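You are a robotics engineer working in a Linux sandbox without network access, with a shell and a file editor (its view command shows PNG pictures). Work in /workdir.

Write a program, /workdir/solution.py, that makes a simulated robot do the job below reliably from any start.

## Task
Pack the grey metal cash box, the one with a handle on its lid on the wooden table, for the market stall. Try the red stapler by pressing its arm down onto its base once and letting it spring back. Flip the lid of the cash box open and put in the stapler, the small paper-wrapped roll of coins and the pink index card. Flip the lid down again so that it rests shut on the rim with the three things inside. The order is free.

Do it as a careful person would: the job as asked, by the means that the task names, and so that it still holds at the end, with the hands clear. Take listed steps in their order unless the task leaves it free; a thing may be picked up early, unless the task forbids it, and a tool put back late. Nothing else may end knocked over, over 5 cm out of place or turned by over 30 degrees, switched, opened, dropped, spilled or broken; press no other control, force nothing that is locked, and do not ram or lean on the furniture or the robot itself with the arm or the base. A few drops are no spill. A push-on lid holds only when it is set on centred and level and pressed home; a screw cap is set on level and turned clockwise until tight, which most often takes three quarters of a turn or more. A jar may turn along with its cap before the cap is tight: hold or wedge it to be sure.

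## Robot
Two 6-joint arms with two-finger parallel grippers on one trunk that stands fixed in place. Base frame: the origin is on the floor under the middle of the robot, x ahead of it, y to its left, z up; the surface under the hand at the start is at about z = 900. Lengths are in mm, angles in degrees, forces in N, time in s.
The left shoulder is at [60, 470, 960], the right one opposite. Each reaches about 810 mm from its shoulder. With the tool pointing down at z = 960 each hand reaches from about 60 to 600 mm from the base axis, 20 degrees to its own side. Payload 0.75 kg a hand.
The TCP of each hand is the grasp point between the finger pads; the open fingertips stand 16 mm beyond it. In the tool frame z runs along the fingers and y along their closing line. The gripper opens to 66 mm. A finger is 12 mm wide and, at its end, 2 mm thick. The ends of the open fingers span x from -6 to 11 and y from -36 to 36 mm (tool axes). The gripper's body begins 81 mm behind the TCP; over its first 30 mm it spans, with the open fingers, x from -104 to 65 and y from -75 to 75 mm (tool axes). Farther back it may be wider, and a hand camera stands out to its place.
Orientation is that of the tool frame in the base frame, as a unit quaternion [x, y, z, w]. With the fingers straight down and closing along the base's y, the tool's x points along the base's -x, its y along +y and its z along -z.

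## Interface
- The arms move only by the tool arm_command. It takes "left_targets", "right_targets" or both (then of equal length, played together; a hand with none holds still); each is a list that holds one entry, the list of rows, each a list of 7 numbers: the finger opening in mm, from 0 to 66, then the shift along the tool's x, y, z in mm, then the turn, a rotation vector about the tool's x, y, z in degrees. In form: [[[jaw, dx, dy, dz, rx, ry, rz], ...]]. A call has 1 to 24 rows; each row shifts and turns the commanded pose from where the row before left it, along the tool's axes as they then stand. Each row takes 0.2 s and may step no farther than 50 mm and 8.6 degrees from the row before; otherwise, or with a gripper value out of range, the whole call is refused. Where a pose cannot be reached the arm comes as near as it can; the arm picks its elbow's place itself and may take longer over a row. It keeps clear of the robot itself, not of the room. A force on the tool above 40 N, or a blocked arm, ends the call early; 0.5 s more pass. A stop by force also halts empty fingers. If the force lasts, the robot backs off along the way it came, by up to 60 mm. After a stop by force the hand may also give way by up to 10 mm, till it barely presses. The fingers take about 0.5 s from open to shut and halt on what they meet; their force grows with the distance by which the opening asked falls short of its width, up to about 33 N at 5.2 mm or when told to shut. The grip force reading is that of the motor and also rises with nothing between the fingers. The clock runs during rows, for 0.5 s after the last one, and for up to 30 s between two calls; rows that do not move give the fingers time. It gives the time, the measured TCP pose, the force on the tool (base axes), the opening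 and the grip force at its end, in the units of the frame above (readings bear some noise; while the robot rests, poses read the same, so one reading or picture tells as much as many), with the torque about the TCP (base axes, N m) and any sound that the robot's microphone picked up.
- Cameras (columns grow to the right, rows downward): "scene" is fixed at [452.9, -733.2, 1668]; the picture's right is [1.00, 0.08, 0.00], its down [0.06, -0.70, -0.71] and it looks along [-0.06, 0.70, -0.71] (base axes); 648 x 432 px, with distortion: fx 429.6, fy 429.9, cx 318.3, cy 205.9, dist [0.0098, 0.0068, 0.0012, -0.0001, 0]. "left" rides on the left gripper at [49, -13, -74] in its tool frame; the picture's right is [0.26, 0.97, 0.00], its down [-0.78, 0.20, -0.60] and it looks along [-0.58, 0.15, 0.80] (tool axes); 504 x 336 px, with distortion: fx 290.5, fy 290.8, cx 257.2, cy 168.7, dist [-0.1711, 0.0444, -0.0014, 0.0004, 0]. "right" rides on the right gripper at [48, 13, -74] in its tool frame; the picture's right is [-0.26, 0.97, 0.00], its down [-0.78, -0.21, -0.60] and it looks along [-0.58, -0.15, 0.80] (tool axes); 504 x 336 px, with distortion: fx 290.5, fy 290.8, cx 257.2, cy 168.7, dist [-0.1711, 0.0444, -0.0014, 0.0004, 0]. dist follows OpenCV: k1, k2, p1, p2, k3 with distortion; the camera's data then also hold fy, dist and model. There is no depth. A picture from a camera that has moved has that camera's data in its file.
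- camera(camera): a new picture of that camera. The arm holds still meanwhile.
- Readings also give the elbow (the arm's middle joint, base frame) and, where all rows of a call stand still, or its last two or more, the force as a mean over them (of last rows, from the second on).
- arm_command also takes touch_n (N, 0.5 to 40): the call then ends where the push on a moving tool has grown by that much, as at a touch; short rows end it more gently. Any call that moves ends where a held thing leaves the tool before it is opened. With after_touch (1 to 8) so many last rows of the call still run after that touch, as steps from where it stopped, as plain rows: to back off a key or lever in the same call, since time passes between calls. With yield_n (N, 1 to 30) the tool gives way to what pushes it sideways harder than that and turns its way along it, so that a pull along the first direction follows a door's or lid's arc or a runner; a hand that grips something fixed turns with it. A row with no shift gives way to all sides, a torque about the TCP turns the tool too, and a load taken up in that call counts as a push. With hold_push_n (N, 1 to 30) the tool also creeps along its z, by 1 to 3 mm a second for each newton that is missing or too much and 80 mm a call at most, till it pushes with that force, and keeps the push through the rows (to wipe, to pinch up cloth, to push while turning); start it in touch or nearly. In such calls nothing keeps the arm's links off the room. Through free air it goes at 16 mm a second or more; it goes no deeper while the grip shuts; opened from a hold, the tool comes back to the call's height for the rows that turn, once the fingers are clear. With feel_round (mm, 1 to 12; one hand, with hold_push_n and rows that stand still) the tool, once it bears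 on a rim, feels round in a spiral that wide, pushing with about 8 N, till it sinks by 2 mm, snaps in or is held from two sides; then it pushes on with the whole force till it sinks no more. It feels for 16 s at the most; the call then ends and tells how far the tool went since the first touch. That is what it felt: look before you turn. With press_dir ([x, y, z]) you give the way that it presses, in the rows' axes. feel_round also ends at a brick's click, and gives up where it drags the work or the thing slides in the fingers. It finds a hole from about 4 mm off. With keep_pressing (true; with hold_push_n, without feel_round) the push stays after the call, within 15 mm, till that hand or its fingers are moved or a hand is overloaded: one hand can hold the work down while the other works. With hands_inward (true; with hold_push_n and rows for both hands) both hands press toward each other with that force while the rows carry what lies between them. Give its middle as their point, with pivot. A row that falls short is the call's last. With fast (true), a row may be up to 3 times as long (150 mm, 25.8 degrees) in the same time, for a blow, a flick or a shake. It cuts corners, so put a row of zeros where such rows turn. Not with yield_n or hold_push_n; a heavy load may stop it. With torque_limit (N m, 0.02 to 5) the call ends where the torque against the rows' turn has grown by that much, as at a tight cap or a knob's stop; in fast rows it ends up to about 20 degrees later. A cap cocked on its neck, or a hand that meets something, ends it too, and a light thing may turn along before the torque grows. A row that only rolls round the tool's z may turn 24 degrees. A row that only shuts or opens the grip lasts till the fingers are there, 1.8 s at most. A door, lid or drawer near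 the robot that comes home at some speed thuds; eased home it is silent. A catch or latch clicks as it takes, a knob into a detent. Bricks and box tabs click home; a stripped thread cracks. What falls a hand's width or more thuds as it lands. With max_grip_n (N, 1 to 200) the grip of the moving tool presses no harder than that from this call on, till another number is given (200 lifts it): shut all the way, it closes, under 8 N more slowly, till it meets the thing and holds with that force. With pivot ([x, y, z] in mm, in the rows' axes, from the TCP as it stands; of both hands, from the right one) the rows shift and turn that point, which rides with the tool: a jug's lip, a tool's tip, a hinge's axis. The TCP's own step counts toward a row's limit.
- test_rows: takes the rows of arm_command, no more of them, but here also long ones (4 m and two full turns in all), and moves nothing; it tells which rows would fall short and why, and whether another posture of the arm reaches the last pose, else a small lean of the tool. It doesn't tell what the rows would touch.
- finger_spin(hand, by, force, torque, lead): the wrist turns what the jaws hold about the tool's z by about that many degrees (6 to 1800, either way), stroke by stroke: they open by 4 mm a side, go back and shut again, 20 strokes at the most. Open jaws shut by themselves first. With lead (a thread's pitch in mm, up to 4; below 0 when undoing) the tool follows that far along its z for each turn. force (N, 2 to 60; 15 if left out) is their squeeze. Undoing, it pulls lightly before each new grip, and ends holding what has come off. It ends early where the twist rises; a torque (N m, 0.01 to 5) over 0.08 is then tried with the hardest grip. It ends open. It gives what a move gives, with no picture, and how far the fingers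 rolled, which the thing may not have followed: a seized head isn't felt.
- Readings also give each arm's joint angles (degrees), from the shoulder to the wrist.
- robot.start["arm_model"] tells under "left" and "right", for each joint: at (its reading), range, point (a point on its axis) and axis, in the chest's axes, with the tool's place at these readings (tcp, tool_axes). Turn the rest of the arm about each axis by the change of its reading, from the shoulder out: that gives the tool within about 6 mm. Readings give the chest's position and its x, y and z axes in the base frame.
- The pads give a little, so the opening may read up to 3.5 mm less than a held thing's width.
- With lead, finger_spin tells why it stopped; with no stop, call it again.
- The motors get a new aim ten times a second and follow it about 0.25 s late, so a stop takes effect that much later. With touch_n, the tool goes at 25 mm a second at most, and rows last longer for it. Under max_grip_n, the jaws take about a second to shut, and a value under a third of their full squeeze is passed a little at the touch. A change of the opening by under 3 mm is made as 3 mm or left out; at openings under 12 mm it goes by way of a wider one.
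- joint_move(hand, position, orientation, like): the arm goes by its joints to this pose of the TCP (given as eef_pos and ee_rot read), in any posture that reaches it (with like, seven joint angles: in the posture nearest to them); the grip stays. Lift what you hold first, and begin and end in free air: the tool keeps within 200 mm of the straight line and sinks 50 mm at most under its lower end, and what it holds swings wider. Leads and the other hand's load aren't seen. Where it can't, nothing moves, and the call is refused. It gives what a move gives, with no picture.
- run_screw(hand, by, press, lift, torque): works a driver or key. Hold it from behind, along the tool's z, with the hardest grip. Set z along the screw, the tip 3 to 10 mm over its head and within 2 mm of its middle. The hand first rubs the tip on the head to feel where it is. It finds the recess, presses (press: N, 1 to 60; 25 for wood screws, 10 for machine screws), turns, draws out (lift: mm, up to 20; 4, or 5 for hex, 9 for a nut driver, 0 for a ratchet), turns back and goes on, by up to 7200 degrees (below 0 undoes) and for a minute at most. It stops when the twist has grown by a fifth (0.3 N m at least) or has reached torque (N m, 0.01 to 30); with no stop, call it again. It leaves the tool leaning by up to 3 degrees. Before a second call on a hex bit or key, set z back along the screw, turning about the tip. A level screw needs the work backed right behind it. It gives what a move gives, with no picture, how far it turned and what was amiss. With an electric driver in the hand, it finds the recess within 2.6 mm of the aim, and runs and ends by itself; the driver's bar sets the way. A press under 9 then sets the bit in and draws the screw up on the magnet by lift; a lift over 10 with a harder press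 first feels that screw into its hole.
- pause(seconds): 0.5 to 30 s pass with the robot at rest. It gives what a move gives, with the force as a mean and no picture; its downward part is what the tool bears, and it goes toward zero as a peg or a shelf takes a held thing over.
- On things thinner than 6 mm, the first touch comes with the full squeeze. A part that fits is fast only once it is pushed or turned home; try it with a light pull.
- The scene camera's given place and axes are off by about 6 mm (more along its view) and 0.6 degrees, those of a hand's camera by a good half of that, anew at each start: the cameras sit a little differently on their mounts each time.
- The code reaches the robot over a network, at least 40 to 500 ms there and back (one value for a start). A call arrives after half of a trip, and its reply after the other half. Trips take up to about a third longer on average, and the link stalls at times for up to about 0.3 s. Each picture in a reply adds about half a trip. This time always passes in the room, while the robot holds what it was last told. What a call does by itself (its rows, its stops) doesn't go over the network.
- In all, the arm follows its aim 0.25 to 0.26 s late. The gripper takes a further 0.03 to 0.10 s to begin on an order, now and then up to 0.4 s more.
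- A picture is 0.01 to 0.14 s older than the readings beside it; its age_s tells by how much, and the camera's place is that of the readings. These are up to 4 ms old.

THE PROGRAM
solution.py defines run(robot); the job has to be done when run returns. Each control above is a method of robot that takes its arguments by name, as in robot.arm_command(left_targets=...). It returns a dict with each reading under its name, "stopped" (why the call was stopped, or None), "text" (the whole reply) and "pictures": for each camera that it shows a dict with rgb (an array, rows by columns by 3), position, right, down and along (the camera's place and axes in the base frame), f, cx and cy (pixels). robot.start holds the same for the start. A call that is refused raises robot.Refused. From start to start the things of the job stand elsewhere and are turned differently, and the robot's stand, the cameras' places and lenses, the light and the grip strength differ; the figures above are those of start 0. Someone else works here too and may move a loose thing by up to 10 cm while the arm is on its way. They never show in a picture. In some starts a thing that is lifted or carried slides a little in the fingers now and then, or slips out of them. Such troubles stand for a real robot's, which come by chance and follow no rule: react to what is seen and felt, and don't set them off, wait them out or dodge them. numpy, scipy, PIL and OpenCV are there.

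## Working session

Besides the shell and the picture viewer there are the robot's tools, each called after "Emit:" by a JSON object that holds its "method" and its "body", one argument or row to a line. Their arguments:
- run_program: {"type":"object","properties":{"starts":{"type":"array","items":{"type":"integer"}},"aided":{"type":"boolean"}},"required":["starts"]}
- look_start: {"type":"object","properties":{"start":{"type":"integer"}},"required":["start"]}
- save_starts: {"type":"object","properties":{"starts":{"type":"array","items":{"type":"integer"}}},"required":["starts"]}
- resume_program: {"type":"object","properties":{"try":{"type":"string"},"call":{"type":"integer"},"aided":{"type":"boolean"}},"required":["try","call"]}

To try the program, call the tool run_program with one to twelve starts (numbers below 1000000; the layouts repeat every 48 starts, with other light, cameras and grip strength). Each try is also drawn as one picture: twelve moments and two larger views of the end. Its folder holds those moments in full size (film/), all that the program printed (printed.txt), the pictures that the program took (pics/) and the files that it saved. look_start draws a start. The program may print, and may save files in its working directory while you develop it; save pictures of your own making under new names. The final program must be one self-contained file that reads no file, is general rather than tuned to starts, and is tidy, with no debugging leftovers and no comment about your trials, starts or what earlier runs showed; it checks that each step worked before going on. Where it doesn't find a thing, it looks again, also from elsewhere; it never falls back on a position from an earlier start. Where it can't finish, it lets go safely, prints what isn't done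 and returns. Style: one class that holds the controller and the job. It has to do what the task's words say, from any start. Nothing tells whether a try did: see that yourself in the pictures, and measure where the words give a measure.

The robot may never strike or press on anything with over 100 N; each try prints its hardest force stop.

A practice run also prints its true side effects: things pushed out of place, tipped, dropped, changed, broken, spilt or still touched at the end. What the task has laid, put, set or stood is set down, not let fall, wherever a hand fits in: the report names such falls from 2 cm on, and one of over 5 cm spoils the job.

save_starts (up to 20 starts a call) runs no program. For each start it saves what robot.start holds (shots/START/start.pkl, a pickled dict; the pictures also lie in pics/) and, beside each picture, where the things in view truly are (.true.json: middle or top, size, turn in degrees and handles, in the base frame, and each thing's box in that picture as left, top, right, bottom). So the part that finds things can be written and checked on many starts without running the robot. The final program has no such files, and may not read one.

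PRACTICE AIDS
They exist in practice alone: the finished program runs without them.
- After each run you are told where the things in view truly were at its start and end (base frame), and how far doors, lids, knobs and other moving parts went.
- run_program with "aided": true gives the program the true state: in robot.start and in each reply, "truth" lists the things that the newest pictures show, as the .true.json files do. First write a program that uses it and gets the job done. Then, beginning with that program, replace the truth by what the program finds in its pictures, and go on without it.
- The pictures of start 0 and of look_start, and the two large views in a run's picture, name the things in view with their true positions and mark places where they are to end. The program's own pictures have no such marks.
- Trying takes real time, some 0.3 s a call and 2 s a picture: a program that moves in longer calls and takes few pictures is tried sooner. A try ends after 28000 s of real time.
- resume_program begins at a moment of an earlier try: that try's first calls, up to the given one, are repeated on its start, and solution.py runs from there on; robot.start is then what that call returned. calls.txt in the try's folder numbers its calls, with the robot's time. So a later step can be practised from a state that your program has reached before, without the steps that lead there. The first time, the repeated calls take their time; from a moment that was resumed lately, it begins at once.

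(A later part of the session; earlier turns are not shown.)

View /workdir/view/v.png

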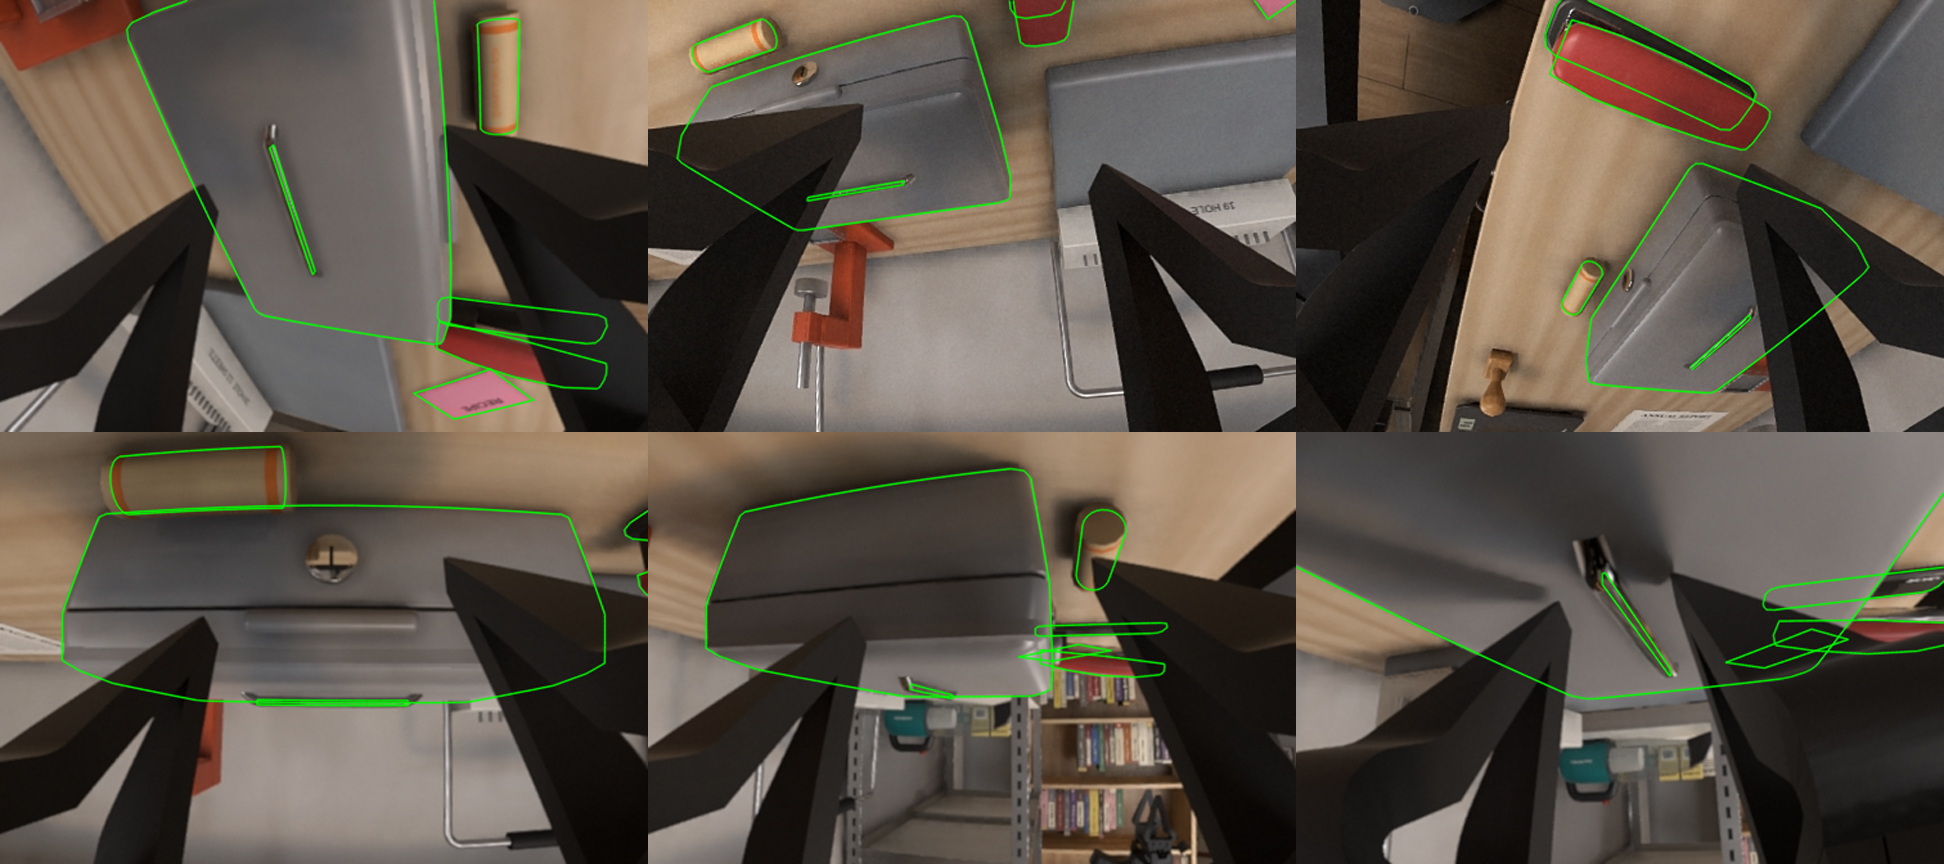

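```bash
cd /workdir && ls -la . src exp tools runs && cat src/kin.py src/arm2.py
```

```text
.:
total 56
drwxr-xr-x 10 agent agent  4096 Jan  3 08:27 .
drwxr-xr-x 22 root  root   4096 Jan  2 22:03 ..
drwxr-xr-x  2 agent agent  4096 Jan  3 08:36 exp
drwxr-xr-x  2 agent agent  4096 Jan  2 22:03 pics
drwxr-xr-x  8 agent agent  4096 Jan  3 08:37 runs
drwxr-xr-x 50 agent agent  4096 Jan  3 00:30 shots
-rw-r--r--  1 agent agent 10157 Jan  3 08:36 solution.py
drwxr-xr-x  2 agent agent  4096 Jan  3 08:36 src
drwxr-xr-x  3 agent agent  4096 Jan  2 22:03 start0
drwxr-xr-x  2 agent agent  4096 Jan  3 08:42 tools
drwxr-xr-x  2 agent agent  4096 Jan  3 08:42 view

exp:
total 24
drwxr-xr-x  2 agent agent 4096 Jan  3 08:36 .
drwxr-xr-x 10 agent agent 4096 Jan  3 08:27 ..
-rw-r--r--  1 agent agent 1629 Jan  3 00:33 e1.py
-rw-r--r--  1 agent agent 1125 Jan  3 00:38 e2.py
-rw-r--r--  1 agent agent 1821 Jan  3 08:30 e3.py
-rw-r--r--  1 agent agent 1560 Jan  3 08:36 e4.py

runs:
total 32
drwxr-xr-x  8 agent agent 4096 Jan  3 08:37 .
drwxr-xr-x 10 agent agent 4096 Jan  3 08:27 ..
drwxr-xr-x  3 agent agent 4096 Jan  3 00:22 002_start1
drwxr-xr-x  4 agent agent 4096 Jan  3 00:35 005_start10
drwxr-xr-x  4 agent agent 4096 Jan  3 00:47 006_start3
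drwxr-xr-x  4 agent agent 4096 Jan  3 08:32 007_start40
drwxr-xr-x  4 agent agent 4096 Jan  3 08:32 007_start6
drwxr-xr-x  4 agent agent 4096 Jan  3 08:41 008_start3

src:
total 20
drwxr-xr-x  2 agent agent 4096 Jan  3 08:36 .
drwxr-xr-x 10 agent agent 4096 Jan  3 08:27 ..
-rw-r--r--  1 agent agent 3750 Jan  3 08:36 arm2.py
-rw-r--r--  1 agent agent 4847 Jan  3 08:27 kin.py

tools:
total 72
drwxr-xr-x  2 agent agent 4096 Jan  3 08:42 .
drwxr-xr-x 10 agent agent 4096 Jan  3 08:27 ..
-rw-r--r--  1 agent agent 1390 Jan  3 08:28 an1.py
-rw-r--r--  1 agent agent  638 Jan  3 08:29 an2.py
-rw-r--r--  1 agent agent  906 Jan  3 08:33 an3.py
-rw-r--r--  1 agent agent 2293 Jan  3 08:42 an4.py
-rw-r--r--  1 agent agent 1817 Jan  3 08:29 camlib.py
-rw-r--r--  1 agent agent  660 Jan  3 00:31 crop.py
-rw-r--r--  1 agent agent 6231 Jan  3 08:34 efit.py
-rw-r--r--  1 agent agent 2745 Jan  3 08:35 gfit.py
-rw-r--r--  1 agent agent 4792 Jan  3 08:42 gfit2.py
-rw-r--r--  1 agent agent  624 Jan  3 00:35 mm.py
-rw-r--r--  1 agent agent  308 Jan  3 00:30 mont.py
-rw-r--r--  1 agent agent 1143 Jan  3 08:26 plot.py
-rw-r--r--  1 agent agent  827 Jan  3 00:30 summ.py
-rw-r--r--  1 agent agent  794 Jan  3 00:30 truth.py
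import time, json, pickle
import numpy as np, cv2
from scipy.spatial.transform import Rotation as Rot
np.set_printoptions(precision=1, suppress=True, linewidth=200)
def unit(v):
    v=np.asarray(v,float); return v/np.linalg.norm(v)
def frame(z,y):
    z=unit(z); y=np.asarray(y,float); y=unit(y-z*(y@z)); return np.column_stack([np.cross(y,z),y,z])
def quat(R): return Rot.from_matrix(R).as_quat().tolist()
def mat(q): return Rot.from_quat(q).as_matrix()
L1,L2,L3,BEND=305.9,300.0,199.7,np.arctan2(60,300)
SH={'left':np.array([60,470,960.]),'right':np.array([60,-470,960.])}
SG={'left':np.array([-1,1,1,-1,1,-1.]),'right':np.ones(6)}
LO=np.radians([-175,-104,2,-175,-105,-175]);HI=np.radians([175,70,178,175,126,175])
def rz(a): c,s=np.cos(a),np.sin(a); return np.array([[c,-s,0],[s,c,0],[0,0,1]])
def ry(a): c,s=np.cos(a),np.sin(a); return np.array([[c,0,s],[0,1,0],[-s,0,c]])
def rx(a): c,s=np.cos(a),np.sin(a); return np.array([[1,0,0],[0,c,-s],[0,s,c]])
def fk(h,q,full=False):
    A=rz(q[0]); E=SH[h]+A@ry(q[1]+BEND)[:,2]*L1; F=A@ry(q[1]+q[2]); W=E+F[:,2]*L2
    G=F@rz(q[3]); R=G@ry(q[4])@rz(q[5]); p=W+R[:,2]*L3
    if full: return p,R,np.array([SH[h],SH[h],E,W,W,W]),np.array([[0,0,1],A[:,1],A[:,1],F[:,2],G[:,1],R[:,2]])
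    return p,R
def jac(h,q):
    p,R,P,A=fk(h,q,True); return np.vstack([np.cross(A,p-P).T,A.T])
def ik(h,p,R,near=None):
    W=p-L3*R[:,2]-SH[h]; a=np.arctan2(W[1],W[0]); r=np.hypot(W[0],W[1]); d=np.hypot(r,W[2])
    c=(d*d-L1*L1-L2*L2)/(2*L1*L2)
    if abs(c)>1: return None
    e=np.arccos(c); u=np.arctan2(r,W[2])-np.arctan2(L2*np.sin(e),L1+L2*c)
    M=(rz(a)@ry(u+e)).T@R
    q=np.array([a,u-BEND,e+BEND,np.arctan2(M[1,2],M[0,2]),np.arccos(np.clip(M[2,2],-1,1)),np.arctan2(M[2,1],-M[2,0])])
    if near is not None:
        q2=q.copy(); q2[3]-=np.pi*np.sign(q[3]); q2[5]-=np.pi*np.sign(q[5]); q2[4]*=-1
        if np.abs(q2-near).sum()<np.abs(q-near).sum(): q=q2
    return q
def qread(r,h): return np.radians(np.delete(r[h+'_joint angles'],2))*SG[h]
def like(h,q): return np.insert(np.degrees(q)*SG[h],2,0).tolist()
def pose(r,h): return np.array(r[h+'_eef_pos']),mat(r[h+'_ee_rot'])
def rotvec(R): return Rot.from_matrix(R).as_rotvec()
def rv(v): return Rot.from_rotvec(v).as_matrix()
def radial(h,p,tilt,roll=0,side=0):
    a=np.arctan2(p[1]-SH[h][1],p[0]-SH[h][0])
    return rz(a+np.radians(side))@ry(np.pi-np.radians(tilt))@rz(np.radians(roll))
class Arm:
    def __init__(s,robot,h,log):
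        s.robot,s.h,s.log=robot,h,log; s.r=robot.start; s.jaw=66
        s.p,s.R=pose(s.r,h); s.q=ik(h,s.p,s.R)
    def rec(s,tag,r,**k):
        s.r=r; s.log.append(dict(tag=tag,h=s.h,r=r,p=s.p.copy(),R=s.R.copy(),**k)); return r
    def jm(s,p,R,q=None):
        p=np.array(p,float)
        if q is None: q=ik(s.h,p,R)
        r=s.robot.joint_move(hand=s.h,position=p.tolist(),orientation=quat(R),like=like(s.h,q))
        s.p,s.R,s.q=p,R,q; return s.rec('jm',r)
    def rows(s,poses,jaw=None,tag='rows',hold=0,**k):
        if jaw is not None: s.jaw=jaw
        rows=[]
        for p,R in poses:
            rows.append([s.jaw,*(s.R.T@(p-s.p)),*np.degrees(rotvec(s.R.T@R))]); s.p,s.R=np.array(p,float),R
        rows+=[[s.jaw,0,0,0,0,0,0]]*hold
        for i in range(0,len(rows),24):
            r=s.robot.arm_command(**{s.h+'_targets':[[[float(x) for x in w] for w in rows[i:i+24]]]},**k)
            if r['stopped']: print('STOP',tag,r['stopped']); break
        q=ik(s.h,s.p,s.R,s.q)
        if q is not None: s.q=q
        return s.rec(tag,r)
    def line(s,p,R=None,step=30,ang=6,**k):
        R=s.R if R is None else R; p=np.array(p,float); w=rotvec(s.R.T@R)
        n=int(max(np.linalg.norm(p-s.p)/step,np.degrees(np.linalg.norm(w))/ang))+1
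        return s.rows([(s.p+(p-s.p)*t,s.R@rv(w*t)) for t in np.arange(1,n+1)/n],**k)
    def joint(s,q,step=35,ang=7,**k):
        n=1
        while True:
            P=[fk(s.h,s.q+(q-s.q)*t) for t in np.arange(n+1)/n]
            if all(np.linalg.norm(a[0]-b[0])<step and np.degrees(np.linalg.norm(rotvec(a[1].T@b[1])))<ang for a,b in zip(P,P[1:])): break
            n+=1
        r=s.rows(P[1:],**k); s.q=q.copy(); return r
    def cam(s,name=None):
        r=s.robot.camera(camera=name or s.h); s.log.append(dict(tag='cam',h=s.h,cam=name or s.h,r=r,last={k:v for k,v in s.r.items() if k!='pictures'})); return r
    def show(s,tag=''):
        r,h=s.r,s.h; p,R=pose(r,h)
        print(tag,'t',r['time'],'p',p,'err',p-s.p,'rot',np.degrees(rotvec(R@s.R.T)),'F',r[h+'_ft_force'],'T',r[h+'_torque'],'w',r[h+'_grip_width'],r[h+'_grasp_force'],r['stopped'],[ (k,r[k]) for k in r if not k.startswith(('left_','right_','chest','right j','left j')) and k not in('time','stopped','text','truth','pictures')])
def things(r): return {t['name']:t for t in r['truth']}
def watchdog(seconds=1200):
    import faulthandler; faulthandler.dump_traceback_later(seconds, exit=True)
def grav(h,q):
    p,R,P,A=fk(h,q,True); E,W=P[2],P[3]; S=P[0]
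    masses=[(0.8,(S+E)/2,1),(0.8,(E+W)/2,2),(0.25,W,3),(0.8,W+R[:,2]*85,5)]
    return np.array([sum(m*9.81e-3*np.cross(c-P[j],[0,0,-1])@A[j] for m,c,k in masses if j<=k) for j in range(6)])
CAL3={'left':np.radians([-1.27,0.87,-0.43,4.14,0.15,0.25]),'right':np.radians([0.6,0.22,0.2,-1.9,-0.24,2.96])}
class Servo(Arm):
    def __init__(s,robot,h,log,dq):
        Arm.__init__(s,robot,h,log); s.dq=dq; s.jm([300,SH[h][1],1160],mat([0,1,0,0])); s.dir=np.zeros(6); s.drift=np.zeros(6); s.goal=s.now()
    def now(s): return ik(s.h,*pose(s.r,s.h),qread(s.r,s.h))+s.dq
    def true(s): return fk(s.h,s.now())
    def lag(s,q,d):
        g=grav(s.h,q); w=np.array([.2,.15+.11*abs(g[1]),.15+.08*abs(g[2]),.25,.33,.28]); m=np.array([0,.14*g[1],.1*g[2],0,0,0])
        return np.radians(m-w*d)
    def joints(s,Q,learn=True,**k):
        prev=s.now(); start=prev; poses=[]; last=(s.p,s.R); ref=prev.copy()
        for q in Q:
            mv=abs(q-ref)>np.radians([.1,.15,.2,.3,.3,.4]); s.dir=np.where(mv,np.sign(q-ref),s.dir); ref=np.where(mv,q,ref)
            c=q-s.dq-s.lag(q,s.dir)-s.drift; p,R=fk(s.h,c)
            w=rotvec(last[1].T@R); n=int(max(np.linalg.norm(p-last[0])/48,np.degrees(np.linalg.norm(w))/8.3))+1
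            poses+=[(last[0]+(p-last[0])*t,last[1]@rv(w*t)) for t in np.arange(1,n+1)/n]; last=(p,R)
        r=s.rows(poses,**k); s.goal=Q[-1]; s.log[-1].update(goal=Q[-1],dir=s.dir.copy(),drift=s.drift.copy(),qc=c,start=start,dq=s.dq)
        if learn and not r['stopped']: s.drift+=.6*(s.now()-Q[-1])*(abs(s.now()-start)>np.radians(.15))
        return r
    def path(s,poses,**k):
        Q=[];q=s.goal
        for p,R in poses:
            q=ik(s.h,p,R,q)
            if q is None or (q<LO).any() or (q>HI).any(): raise RuntimeError('unreachable %s %s'%(p,q))
            Q.append(q)
        return s.joints(Q,**k)
    def to(s,p,R=None,step=25,ang=6,**k):
        p0,R0=fk(s.h,s.goal); R=R0 if R is None else R; p=np.array(p,float); w=rotvec(R0.T@R)
        n=int(max(np.linalg.norm(p-p0)/step,np.degrees(np.linalg.norm(w))/ang))+1
        return s.path([(p0+(p-p0)*t,R0@rv(w*t)) for t in np.arange(1,n+1)/n],**k)
    def swing(s,p,R,**k):
        q=ik(s.h,np.array(p,float),R); q0=s.goal
        if q is None or (q<LO).any() or (q>HI).any(): raise RuntimeError('unreachable %s %s'%(p,q))
        for n in range(1,99):
            P=[fk(s.h,q0+(q-q0)*t) for t in np.arange(n+1)/n]
            if all(np.linalg.norm(a[0]-b[0])<35 and np.degrees(np.linalg.norm(rotvec(a[1].T@b[1])))<7 for a,b in zip(P,P[1:])): break
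        return s.joints([q0+(q-q0)*t for t in np.arange(1,n+1)/n],**k)
    def settle(s,tol=1.5,n=3):
        for _ in range(n):
            if np.linalg.norm(s.true()[0]-fk(s.h,s.goal)[0])<tol: break
            s.joints([s.goal]); s.say('  settle')
    def say(s,tag=''):
        r,h=s.r,s.h; p,R=s.true(); P,RR=fk(h,s.goal); T=things(r) if 'truth' in r else {}
        print(tag,'t',r['time'],'p',p,'err',p-P,'dq',np.degrees(s.now()-s.goal),'F',r[h+'_ft_force'],'w',r[h+'_grip_width'],r[h+'_grasp_force'],r['stopped'] or '',*[ (k,r[k]) for k in r if not k.startswith(('left_','right_','chest','right j','left j')) and k not in('time','stopped','text','truth','pictures')])
    def state(s,*names):
        T=things(s.cam('scene')); print('   ',*[(n,T[n]['now']) if 'now' in T[n] else (n,T[n]['centre'],T[n]['yaw'],T[n]['tilt']) for n in names if n in T]); return T
def camview(h,pos,along,up=(0,0,1),flip=False):
    s=1 if h=='right' else -1
    C=np.column_stack([[-.26*s,.97,0],[-.78,-.21*s,-.6],[-.58,-.15*s,.8]]);U,_,V=np.linalg.svd(C);C=U@V
    W=frame(along,np.array(up)*(-1 if flip else 1)); R=W@C.T
    return np.array(pos)-R@[48,13*s,-74],R
```

```bash
cd /workdir && python3 tools/truth.py && cat tools/truth.py tools/camlib.py
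```

```text
 0 box  549 -229 -177 |stap  382  -22  -33 |coin  319 -398  -97 |card  384  185  127 |stamp  350 -480   90 |scale [420.0, -710.0] cam [ 453 -733 1668] [250.0, 168.0, 53.0] 900.0
 1 box  492  -13  172 |stap  350  147  163 |coin  417 -268  -51 |card  331  347  110 |stamp  350 -281   90 |scale [420.0, -610.0] cam [ 406 -580 1822] [250.0, 168.0, 53.0] 900.0
 2 box  534   53    3 |stap  435  232   -9 |coin  361    6   94 |card  442  423   43 |stamp  400 -217   90 |scale [470.0, -560.0] cam [ 675 -634 1793] [250.0, 168.0, 53.0] 900.0
 3 box  560  -80  -90 |stap  421   94   -3 |coin  449 -129  -90 |card  460  256   44 |stamp  400 -330   90 |scale [470.0, -560.0] cam [-146  530 1652] [250.0, 168.0, 53.0] 900.0
 4 box  591 -108 -162 |stap  412  144  143 |coin  365 -274  110 |card  352  322   11 |stamp  350 -380   90 |scale [420.0, -610.0] cam [  -5  527 1753] [250.0, 168.0, 53.0] 900.0
 5 box  636 -202  -87 |stap  485   57  -95 |coin  410 -199  -99 |card  422  261   91 |stamp  450 -382   90 |scale [520.0, -710.0] cam [ 352 -705 1721] [250.0, 168.0, 53.0] 900.0
 6 box  561  -69   -4 |stap  398  117  156 |coin  387 -292  -80 |card  402  276 -113 |stamp  400 -380   90 |scale [470.0, -610.0] cam [-142 -544 1617] [250.0, 168.0, 53.0] 900.0
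 7 box  620 -119   -3 |stap  422  -54   89 |coin  384 -240  168 |card  395  235  -39 |stamp  400 -430   90 |scale [470.0, -660.0] cam [ 752 -574 1786] [250.0, 168.0, 53.0] 900.0
 8 box  553 -199   82 |stap  387   21 -119 |coin  392 -288  108 |card  400  140    0 |stamp  400 -430   90 |scale [470.0, -660.0] cam [ 202  543 1836] [250.0, 168.0, 53.0] 900.0
 9 box  594 -108  170 |stap  367   33  -87 |coin  347 -165  142 |card  392  183   -6 |stamp  350 -380   90 |scale [420.0, -610.0] cam [  78 -446 1850] [250.0, 168.0, 53.0] 900.0
10 box  569 -138    5 |stap  340  -29  -45 |coin  399 -308   81 |card  375  219   46 |stamp  350 -380   90 |scale [420.0, -610.0] cam [ 696 -735 1574] [250.0, 168.0, 53.0] 900.0
11 box  547 -167  -86 |stap  395  -26   96 |coin  354 -207  -99 |card  409  217  117 |stamp  400 -430   90 |scale [470.0, -660.0] cam [-353 -644 1916] [250.0, 168.0, 53.0] 900.0
12 box  492 -119   90 |stap  352   99  132 |coin  357 -175  151 |card  383  277 -164 |stamp  350 -380   90 |scale [420.0, -710.0] cam [ -30 -644 1651] [250.0, 168.0, 53.0] 900.0
13 box  522 -211   79 |stap  469   67 -116 |coin  389 -213   90 |card  398  215  147 |stamp  400 -430   90 |scale [470.0, -660.0] cam [ 649 -742 1594] [250.0, 168.0, 53.0] 900.0
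14 box  590 -195  180 |stap  449    4 -153 |coin  465 -320   10 |card  412  176    7 |stamp  400 -430   90 |scale [470.0, -660.0] cam [ 746 -538 1811] [250.0, 168.0, 53.0] 900.0
15 box  499 -247  -88 |stap  409   58 -154 |coin  357 -110  -44 |card  353  213  164 |stamp  350 -384   90 |scale [420.0, -710.0] cam [ 255 -857 2038] [250.0, 168.0, 53.0] 900.0
16 box  573 -196 -174 |stap  331  -24  -80 |coin  331 -316   98 |card  388  156  101 |stamp  350 -478   90 |scale [420.0, -810.0] cam [ 514 -758 1618] [250.0, 168.0, 53.0] 900.0
17 box  459   56   14 |stap  453  243  -20 |coin  427 -137   17 |card  417  398   22 |stamp  400 -217   90 |scale [470.0, -560.0] cam [ 651  518 1865] [250.0, 168.0, 53.0] 900.0
18 box  439   65   91 |stap  345  272   39 |coin  422 -157  136 |card  355  416 -171 |stamp  350 -212   90 |scale [420.0, -560.0] cam [ 302 -568 1888] [250.0, 168.0, 53.0] 900.0
19 box  533 -168   95 |stap  377  114  166 |coin  374 -149 -136 |card  343  278    6 |stamp  350 -380   90 |scale [420.0, -610.0] cam [ 573 -724 1634] [250.0, 168.0, 53.0] 900.0
20 box  503  -76  -62 |stap  386  203  -10 |coin  321 -112   48 |card  355  314  157 |stamp  350 -274   90 |scale [420.0, -610.0] cam [ 517 -786 1557] [250.0, 168.0, 53.0] 900.0
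21 box  556 -213 -176 |stap  389   -8   27 |coin  311 -271 -106 |card  340  125   77 |stamp  350 -481   90 |scale [420.0, -810.0] cam [-185 -415 1698] [250.0, 168.0, 53.0] 900.0
22 box  607 -278  173 |stap  367 -148  -70 |coin  358 -332  -96 |card  349   98    6 |stamp  350 -576   90 |scale None cam [ 558 -460 1848] [250.0, 168.0, 53.0] 900.0
23 box  603 -232  175 |stap  360 -134  -20 |coin  383 -332   73 |card  379  188  -91 |stamp  350 -480   90 |scale None cam [ 474 -585 1749] [250.0, 168.0, 53.0] 900.0
24 box  490  -78   -3 |stap  434  117  138 |coin  410 -239   27 |card  437  279  164 |stamp  400 -330   90 |scale [470.0, -560.0] cam [ 824  618 1651] [250.0, 168.0, 53.0] 900.0
25 box  628 -207   78 |stap  508   29   -5 |coin  466 -213   85 |card  502  160  -74 |stamp  450 -468   90 |scale None cam [ 123 -536 1806] [250.0, 168.0, 53.0] 900.0
26 box  626 -173  -87 |stap  433   73  -76 |coin  479 -249   69 |card  525  286   93 |stamp  450 -380   90 |scale [520.0, -610.0] cam [ 397 -649 1788] [250.0, 168.0, 53.0] 900.0
27 box  577 -101  -77 |stap  403   33  -63 |coin  366 -122 -144 |card  445  198  -48 |stamp  400 -331   90 |scale [470.0, -660.0] cam [ -99 -445 1746] [250.0, 168.0, 53.0] 900.0
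28 box  538  -70   12 |stap  470  134    0 |coin  497 -265   48 |card  462  225   10 |stamp  400 -316   90 |scale [470.0, -660.0] cam [ 106  510 1822] [250.0, 168.0, 53.0] 900.0
29 box  534 -126  -90 |stap  391  168  143 |coin  354  -83   95 |card  421  334 -126 |stamp  400 -271   90 |scale [470.0, -610.0] cam [-121 -580 1630] [250.0, 168.0, 53.0] 900.0
30 box  473 -134 -179 |stap  447   32   28 |coin  482 -281  157 |card  409  234  160 |stamp  400 -430   90 |scale [470.0, -660.0] cam [ 726 -625 1694] [250.0, 168.0, 53.0] 900.0
31 box  522 -134   91 |stap  352  -29 -128 |coin  316 -183 -151 |card  361  319 -148 |stamp  350 -380   90 |scale [420.0, -610.0] cam [ 206 -572 1810] [250.0, 168.0, 53.0] 900.0
32 box  547  -50   11 |stap  363  146  -10 |coin  392 -229  111 |card  407  305  -34 |stamp  350 -330   90 |scale [420.0, -560.0] cam [ 222 -575 1812] [250.0, 168.0, 53.0] 900.0
33 box  593  -90   12 |stap  359    6   83 |coin  377 -124   76 |card  369  224 -117 |stamp  350 -364   90 |scale [420.0, -710.0] cam [ -92 -559 1651] [250.0, 168.0, 53.0] 900.0
34 box  523  -71   -4 |stap  323   39   70 |coin  321 -229 -159 |card  385  282   49 |stamp  350 -380   90 |scale [420.0, -610.0] cam [ -84  561 1688] [250.0, 168.0, 53.0] 900.0
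35 box  626 -189    1 |stap  438  -10  -34 |coin  431 -183   49 |card  441  111  -12 |stamp  400 -424   90 |scale [470.0, -760.0] cam [ 649 -623 1787] [250.0, 168.0, 53.0] 900.0
36 box  400  -36  -20 |stap  381  167  153 |coin  422 -263 -140 |card  379  309   47 |stamp  350 -273   90 |scale [420.0, -610.0] cam [-224 -906 1803] [250.0, 168.0, 53.0] 900.0
37 box  545 -130   91 |stap  350   45  109 |coin  327 -241   23 |card  337  275   59 |stamp  350 -380   90 |scale [420.0, -610.0] cam [-128 -480 1720] [250.0, 168.0, 53.0] 900.0
38 box  561 -111  -16 |stap  364  107  -15 |coin  324 -178    6 |card  376  238  133 |stamp  350 -386   90 |scale [420.0, -710.0] cam [  -7 -598 1692] [250.0, 168.0, 53.0] 900.0
39 box  519   54 -171 |stap  485  223    1 |coin  494 -145 -127 |card  445  318  -27 |stamp  450 -235   90 |scale [520.0, -560.0] cam [ 579  532 1858] [250.0, 168.0, 53.0] 900.0
40 box  505  -60  -90 |stap  374  111  -87 |coin  358  -24    2 |card  416  378  125 |stamp  350 -270   90 |scale [420.0, -610.0] cam [  25  680 1692] [250.0, 168.0, 53.0] 900.0
41 box  527  -86   92 |stap  396  196   -7 |coin  334  -13   47 |card  356  324 -121 |stamp  350 -272   90 |scale [420.0, -610.0] cam [-169  431 1727] [250.0, 168.0, 53.0] 900.0
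42 box  471   20  175 |stap  358  213  -14 |coin  388 -133  147 |card  411  386  -19 |stamp  350 -280   90 |scale [420.0, -610.0] cam [ 341 -581 1887] [250.0, 168.0, 53.0] 900.0
43 box  527 -130  -94 |stap  358   64  100 |coin  328 -144  -51 |card  355  237  -39 |stamp  350 -377   90 |scale [420.0, -710.0] cam [-242  675 1999] [250.0, 168.0, 53.0] 900.0
44 box  642 -208  -95 |stap  491  132  -51 |coin  484 -138   84 |card  508  272   88 |stamp  450 -382   90 |scale [520.0, -710.0] cam [ 350 -641 1796] [250.0, 168.0, 53.0] 900.0
45 box  615 -111   18 |stap  363   39  135 |coin  332 -297 -140 |card  407  243   20 |stamp  350 -377   90 |scale [420.0, -710.0] cam [ 595 -783 1586] [250.0, 168.0, 53.0] 900.0
46 box  560   -4 -157 |stap  420  172    0 |coin  370 -171  -71 |card  418  277 -127 |stamp  350 -278   90 |scale [420.0, -610.0] cam [-130  388 1751] [250.0, 168.0, 53.0] 900.0
47 box  602 -211  174 |stap  330  -49   79 |coin  372 -366  -36 |card  356  181  149 |stamp  350 -480   90 |scale None cam [ 538 -710 2127] [250.0, 168.0, 53.0] 900.0
import json,pickle,numpy as np
def truth(s):
    T={}
    for c in ['scene','left','right']:
        for t in json.load(open(f'/workdir/shots/{s}/pics/000_{c}.true.json'))['things']:
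            T.setdefault(t['name'],t)
    return T
def start(s):
    return pickle.load(open(f'/workdir/shots/{s}/start.pkl','rb'))
if __name__=='__main__':
  for s in range(48):
    T=truth(s); d=start(s)
    f=lambda n:'%4d %4d %4d'%(*T[n]['centre'][:2],T[n]['yaw']) if n in T else 'None'
    sc=T.get('postal scale',{}).get('centre')
    print('%2d'%s,'box',f('cash box'),'|stap',f('stapler'),'|coin',f('coin roll'),'|card',f('index card'),'|stamp',f('rubber stamp'),'|scale',sc and sc[:2], 'cam',d['pictures']['scene']['position'].round().astype(int), T['cash box']['size'], T['cash box']['foot_top_z'][0])
import sys; sys.path[:0]=['/workdir/src','/workdir/tools']
from kin import *; from truth import *
class Cam:
    def __init__(s,d):
        s.rgb=d['rgb']; s.p=np.array(d['position'],float); R=np.column_stack([d['right'],d['down'],d['along']]); U,_,V=np.linalg.svd(R); s.R=U@V
        s.K=np.array([[d['f'],0,d['cx']],[0,d['fy'],d['cy']],[0,0,1]]); s.d=np.array(d['dist'],float)
    def proj(s,P):
        Q=(np.asarray(P,float)-s.p)@s.R; x=Q[...,0]/Q[...,2]; y=Q[...,1]/Q[...,2]; r=np.minimum(x*x+y*y,2.5); k1,k2,p1,p2,k3=s.d
        g=1+r*(k1+r*k2); u=x*g+2*p1*x*y+p2*(r+2*x*x); v=y*g+p1*(r+2*y*y)+2*p2*x*y
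        out=np.stack([u*s.K[0,0]+s.K[0,2],v*s.K[1,1]+s.K[1,2]],-1); out[Q[...,2]<1]=-1e4; return out
    def ray(s,uv):
        n=cv2.undistortPointsIter(np.asarray(uv,float).reshape(-1,1,2),s.K,s.d,None,None,(3,30,1e-8)).reshape(-1,2); return np.c_[n,np.ones(len(n))]@s.R.T
    def hit(s,uv,z):
        d=s.ray(uv); return s.p+d*((z-s.p[2])/d[:,2])[:,None]
    def top(s,x0,x1,y0,y1,z,step=1):
        X,Y=np.meshgrid(np.arange(x1,x0,-step),np.arange(y1,y0,-step),indexing='ij'); uv=s.proj(np.stack([X,Y,np.full(X.shape,z)],-1)).astype(np.float32)
        return cv2.remap(s.rgb,uv[...,0],uv[...,1],cv2.INTER_CUBIC)
def offset(T):
    if 'postal scale' in T: return np.array(T['postal scale']['centre'][:2])-[420,-610]
    if 'badge press ram' in T: return np.array(T['badge press ram']['centre'][:2])-[705,-310]
def grid(im,x1,y1,step,every=100):
    im=im.copy()
    for x in range(-400,1300,every):
        r=int((x1-x)/step); cv2.line(im,(0,r),(im.shape[1],r),(0,255,255),1); cv2.putText(im,str(x),(0,r-2),0,.4,(0,255,255))
    for y in range(-1000,1000,every):
        c=int((y1-y)/step); cv2.line(im,(c,0),(c,im.shape[0]),(0,255,255),1); cv2.putText(im,str(y),(c+2,10),0,.4,(0,255,255))
    return im
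```

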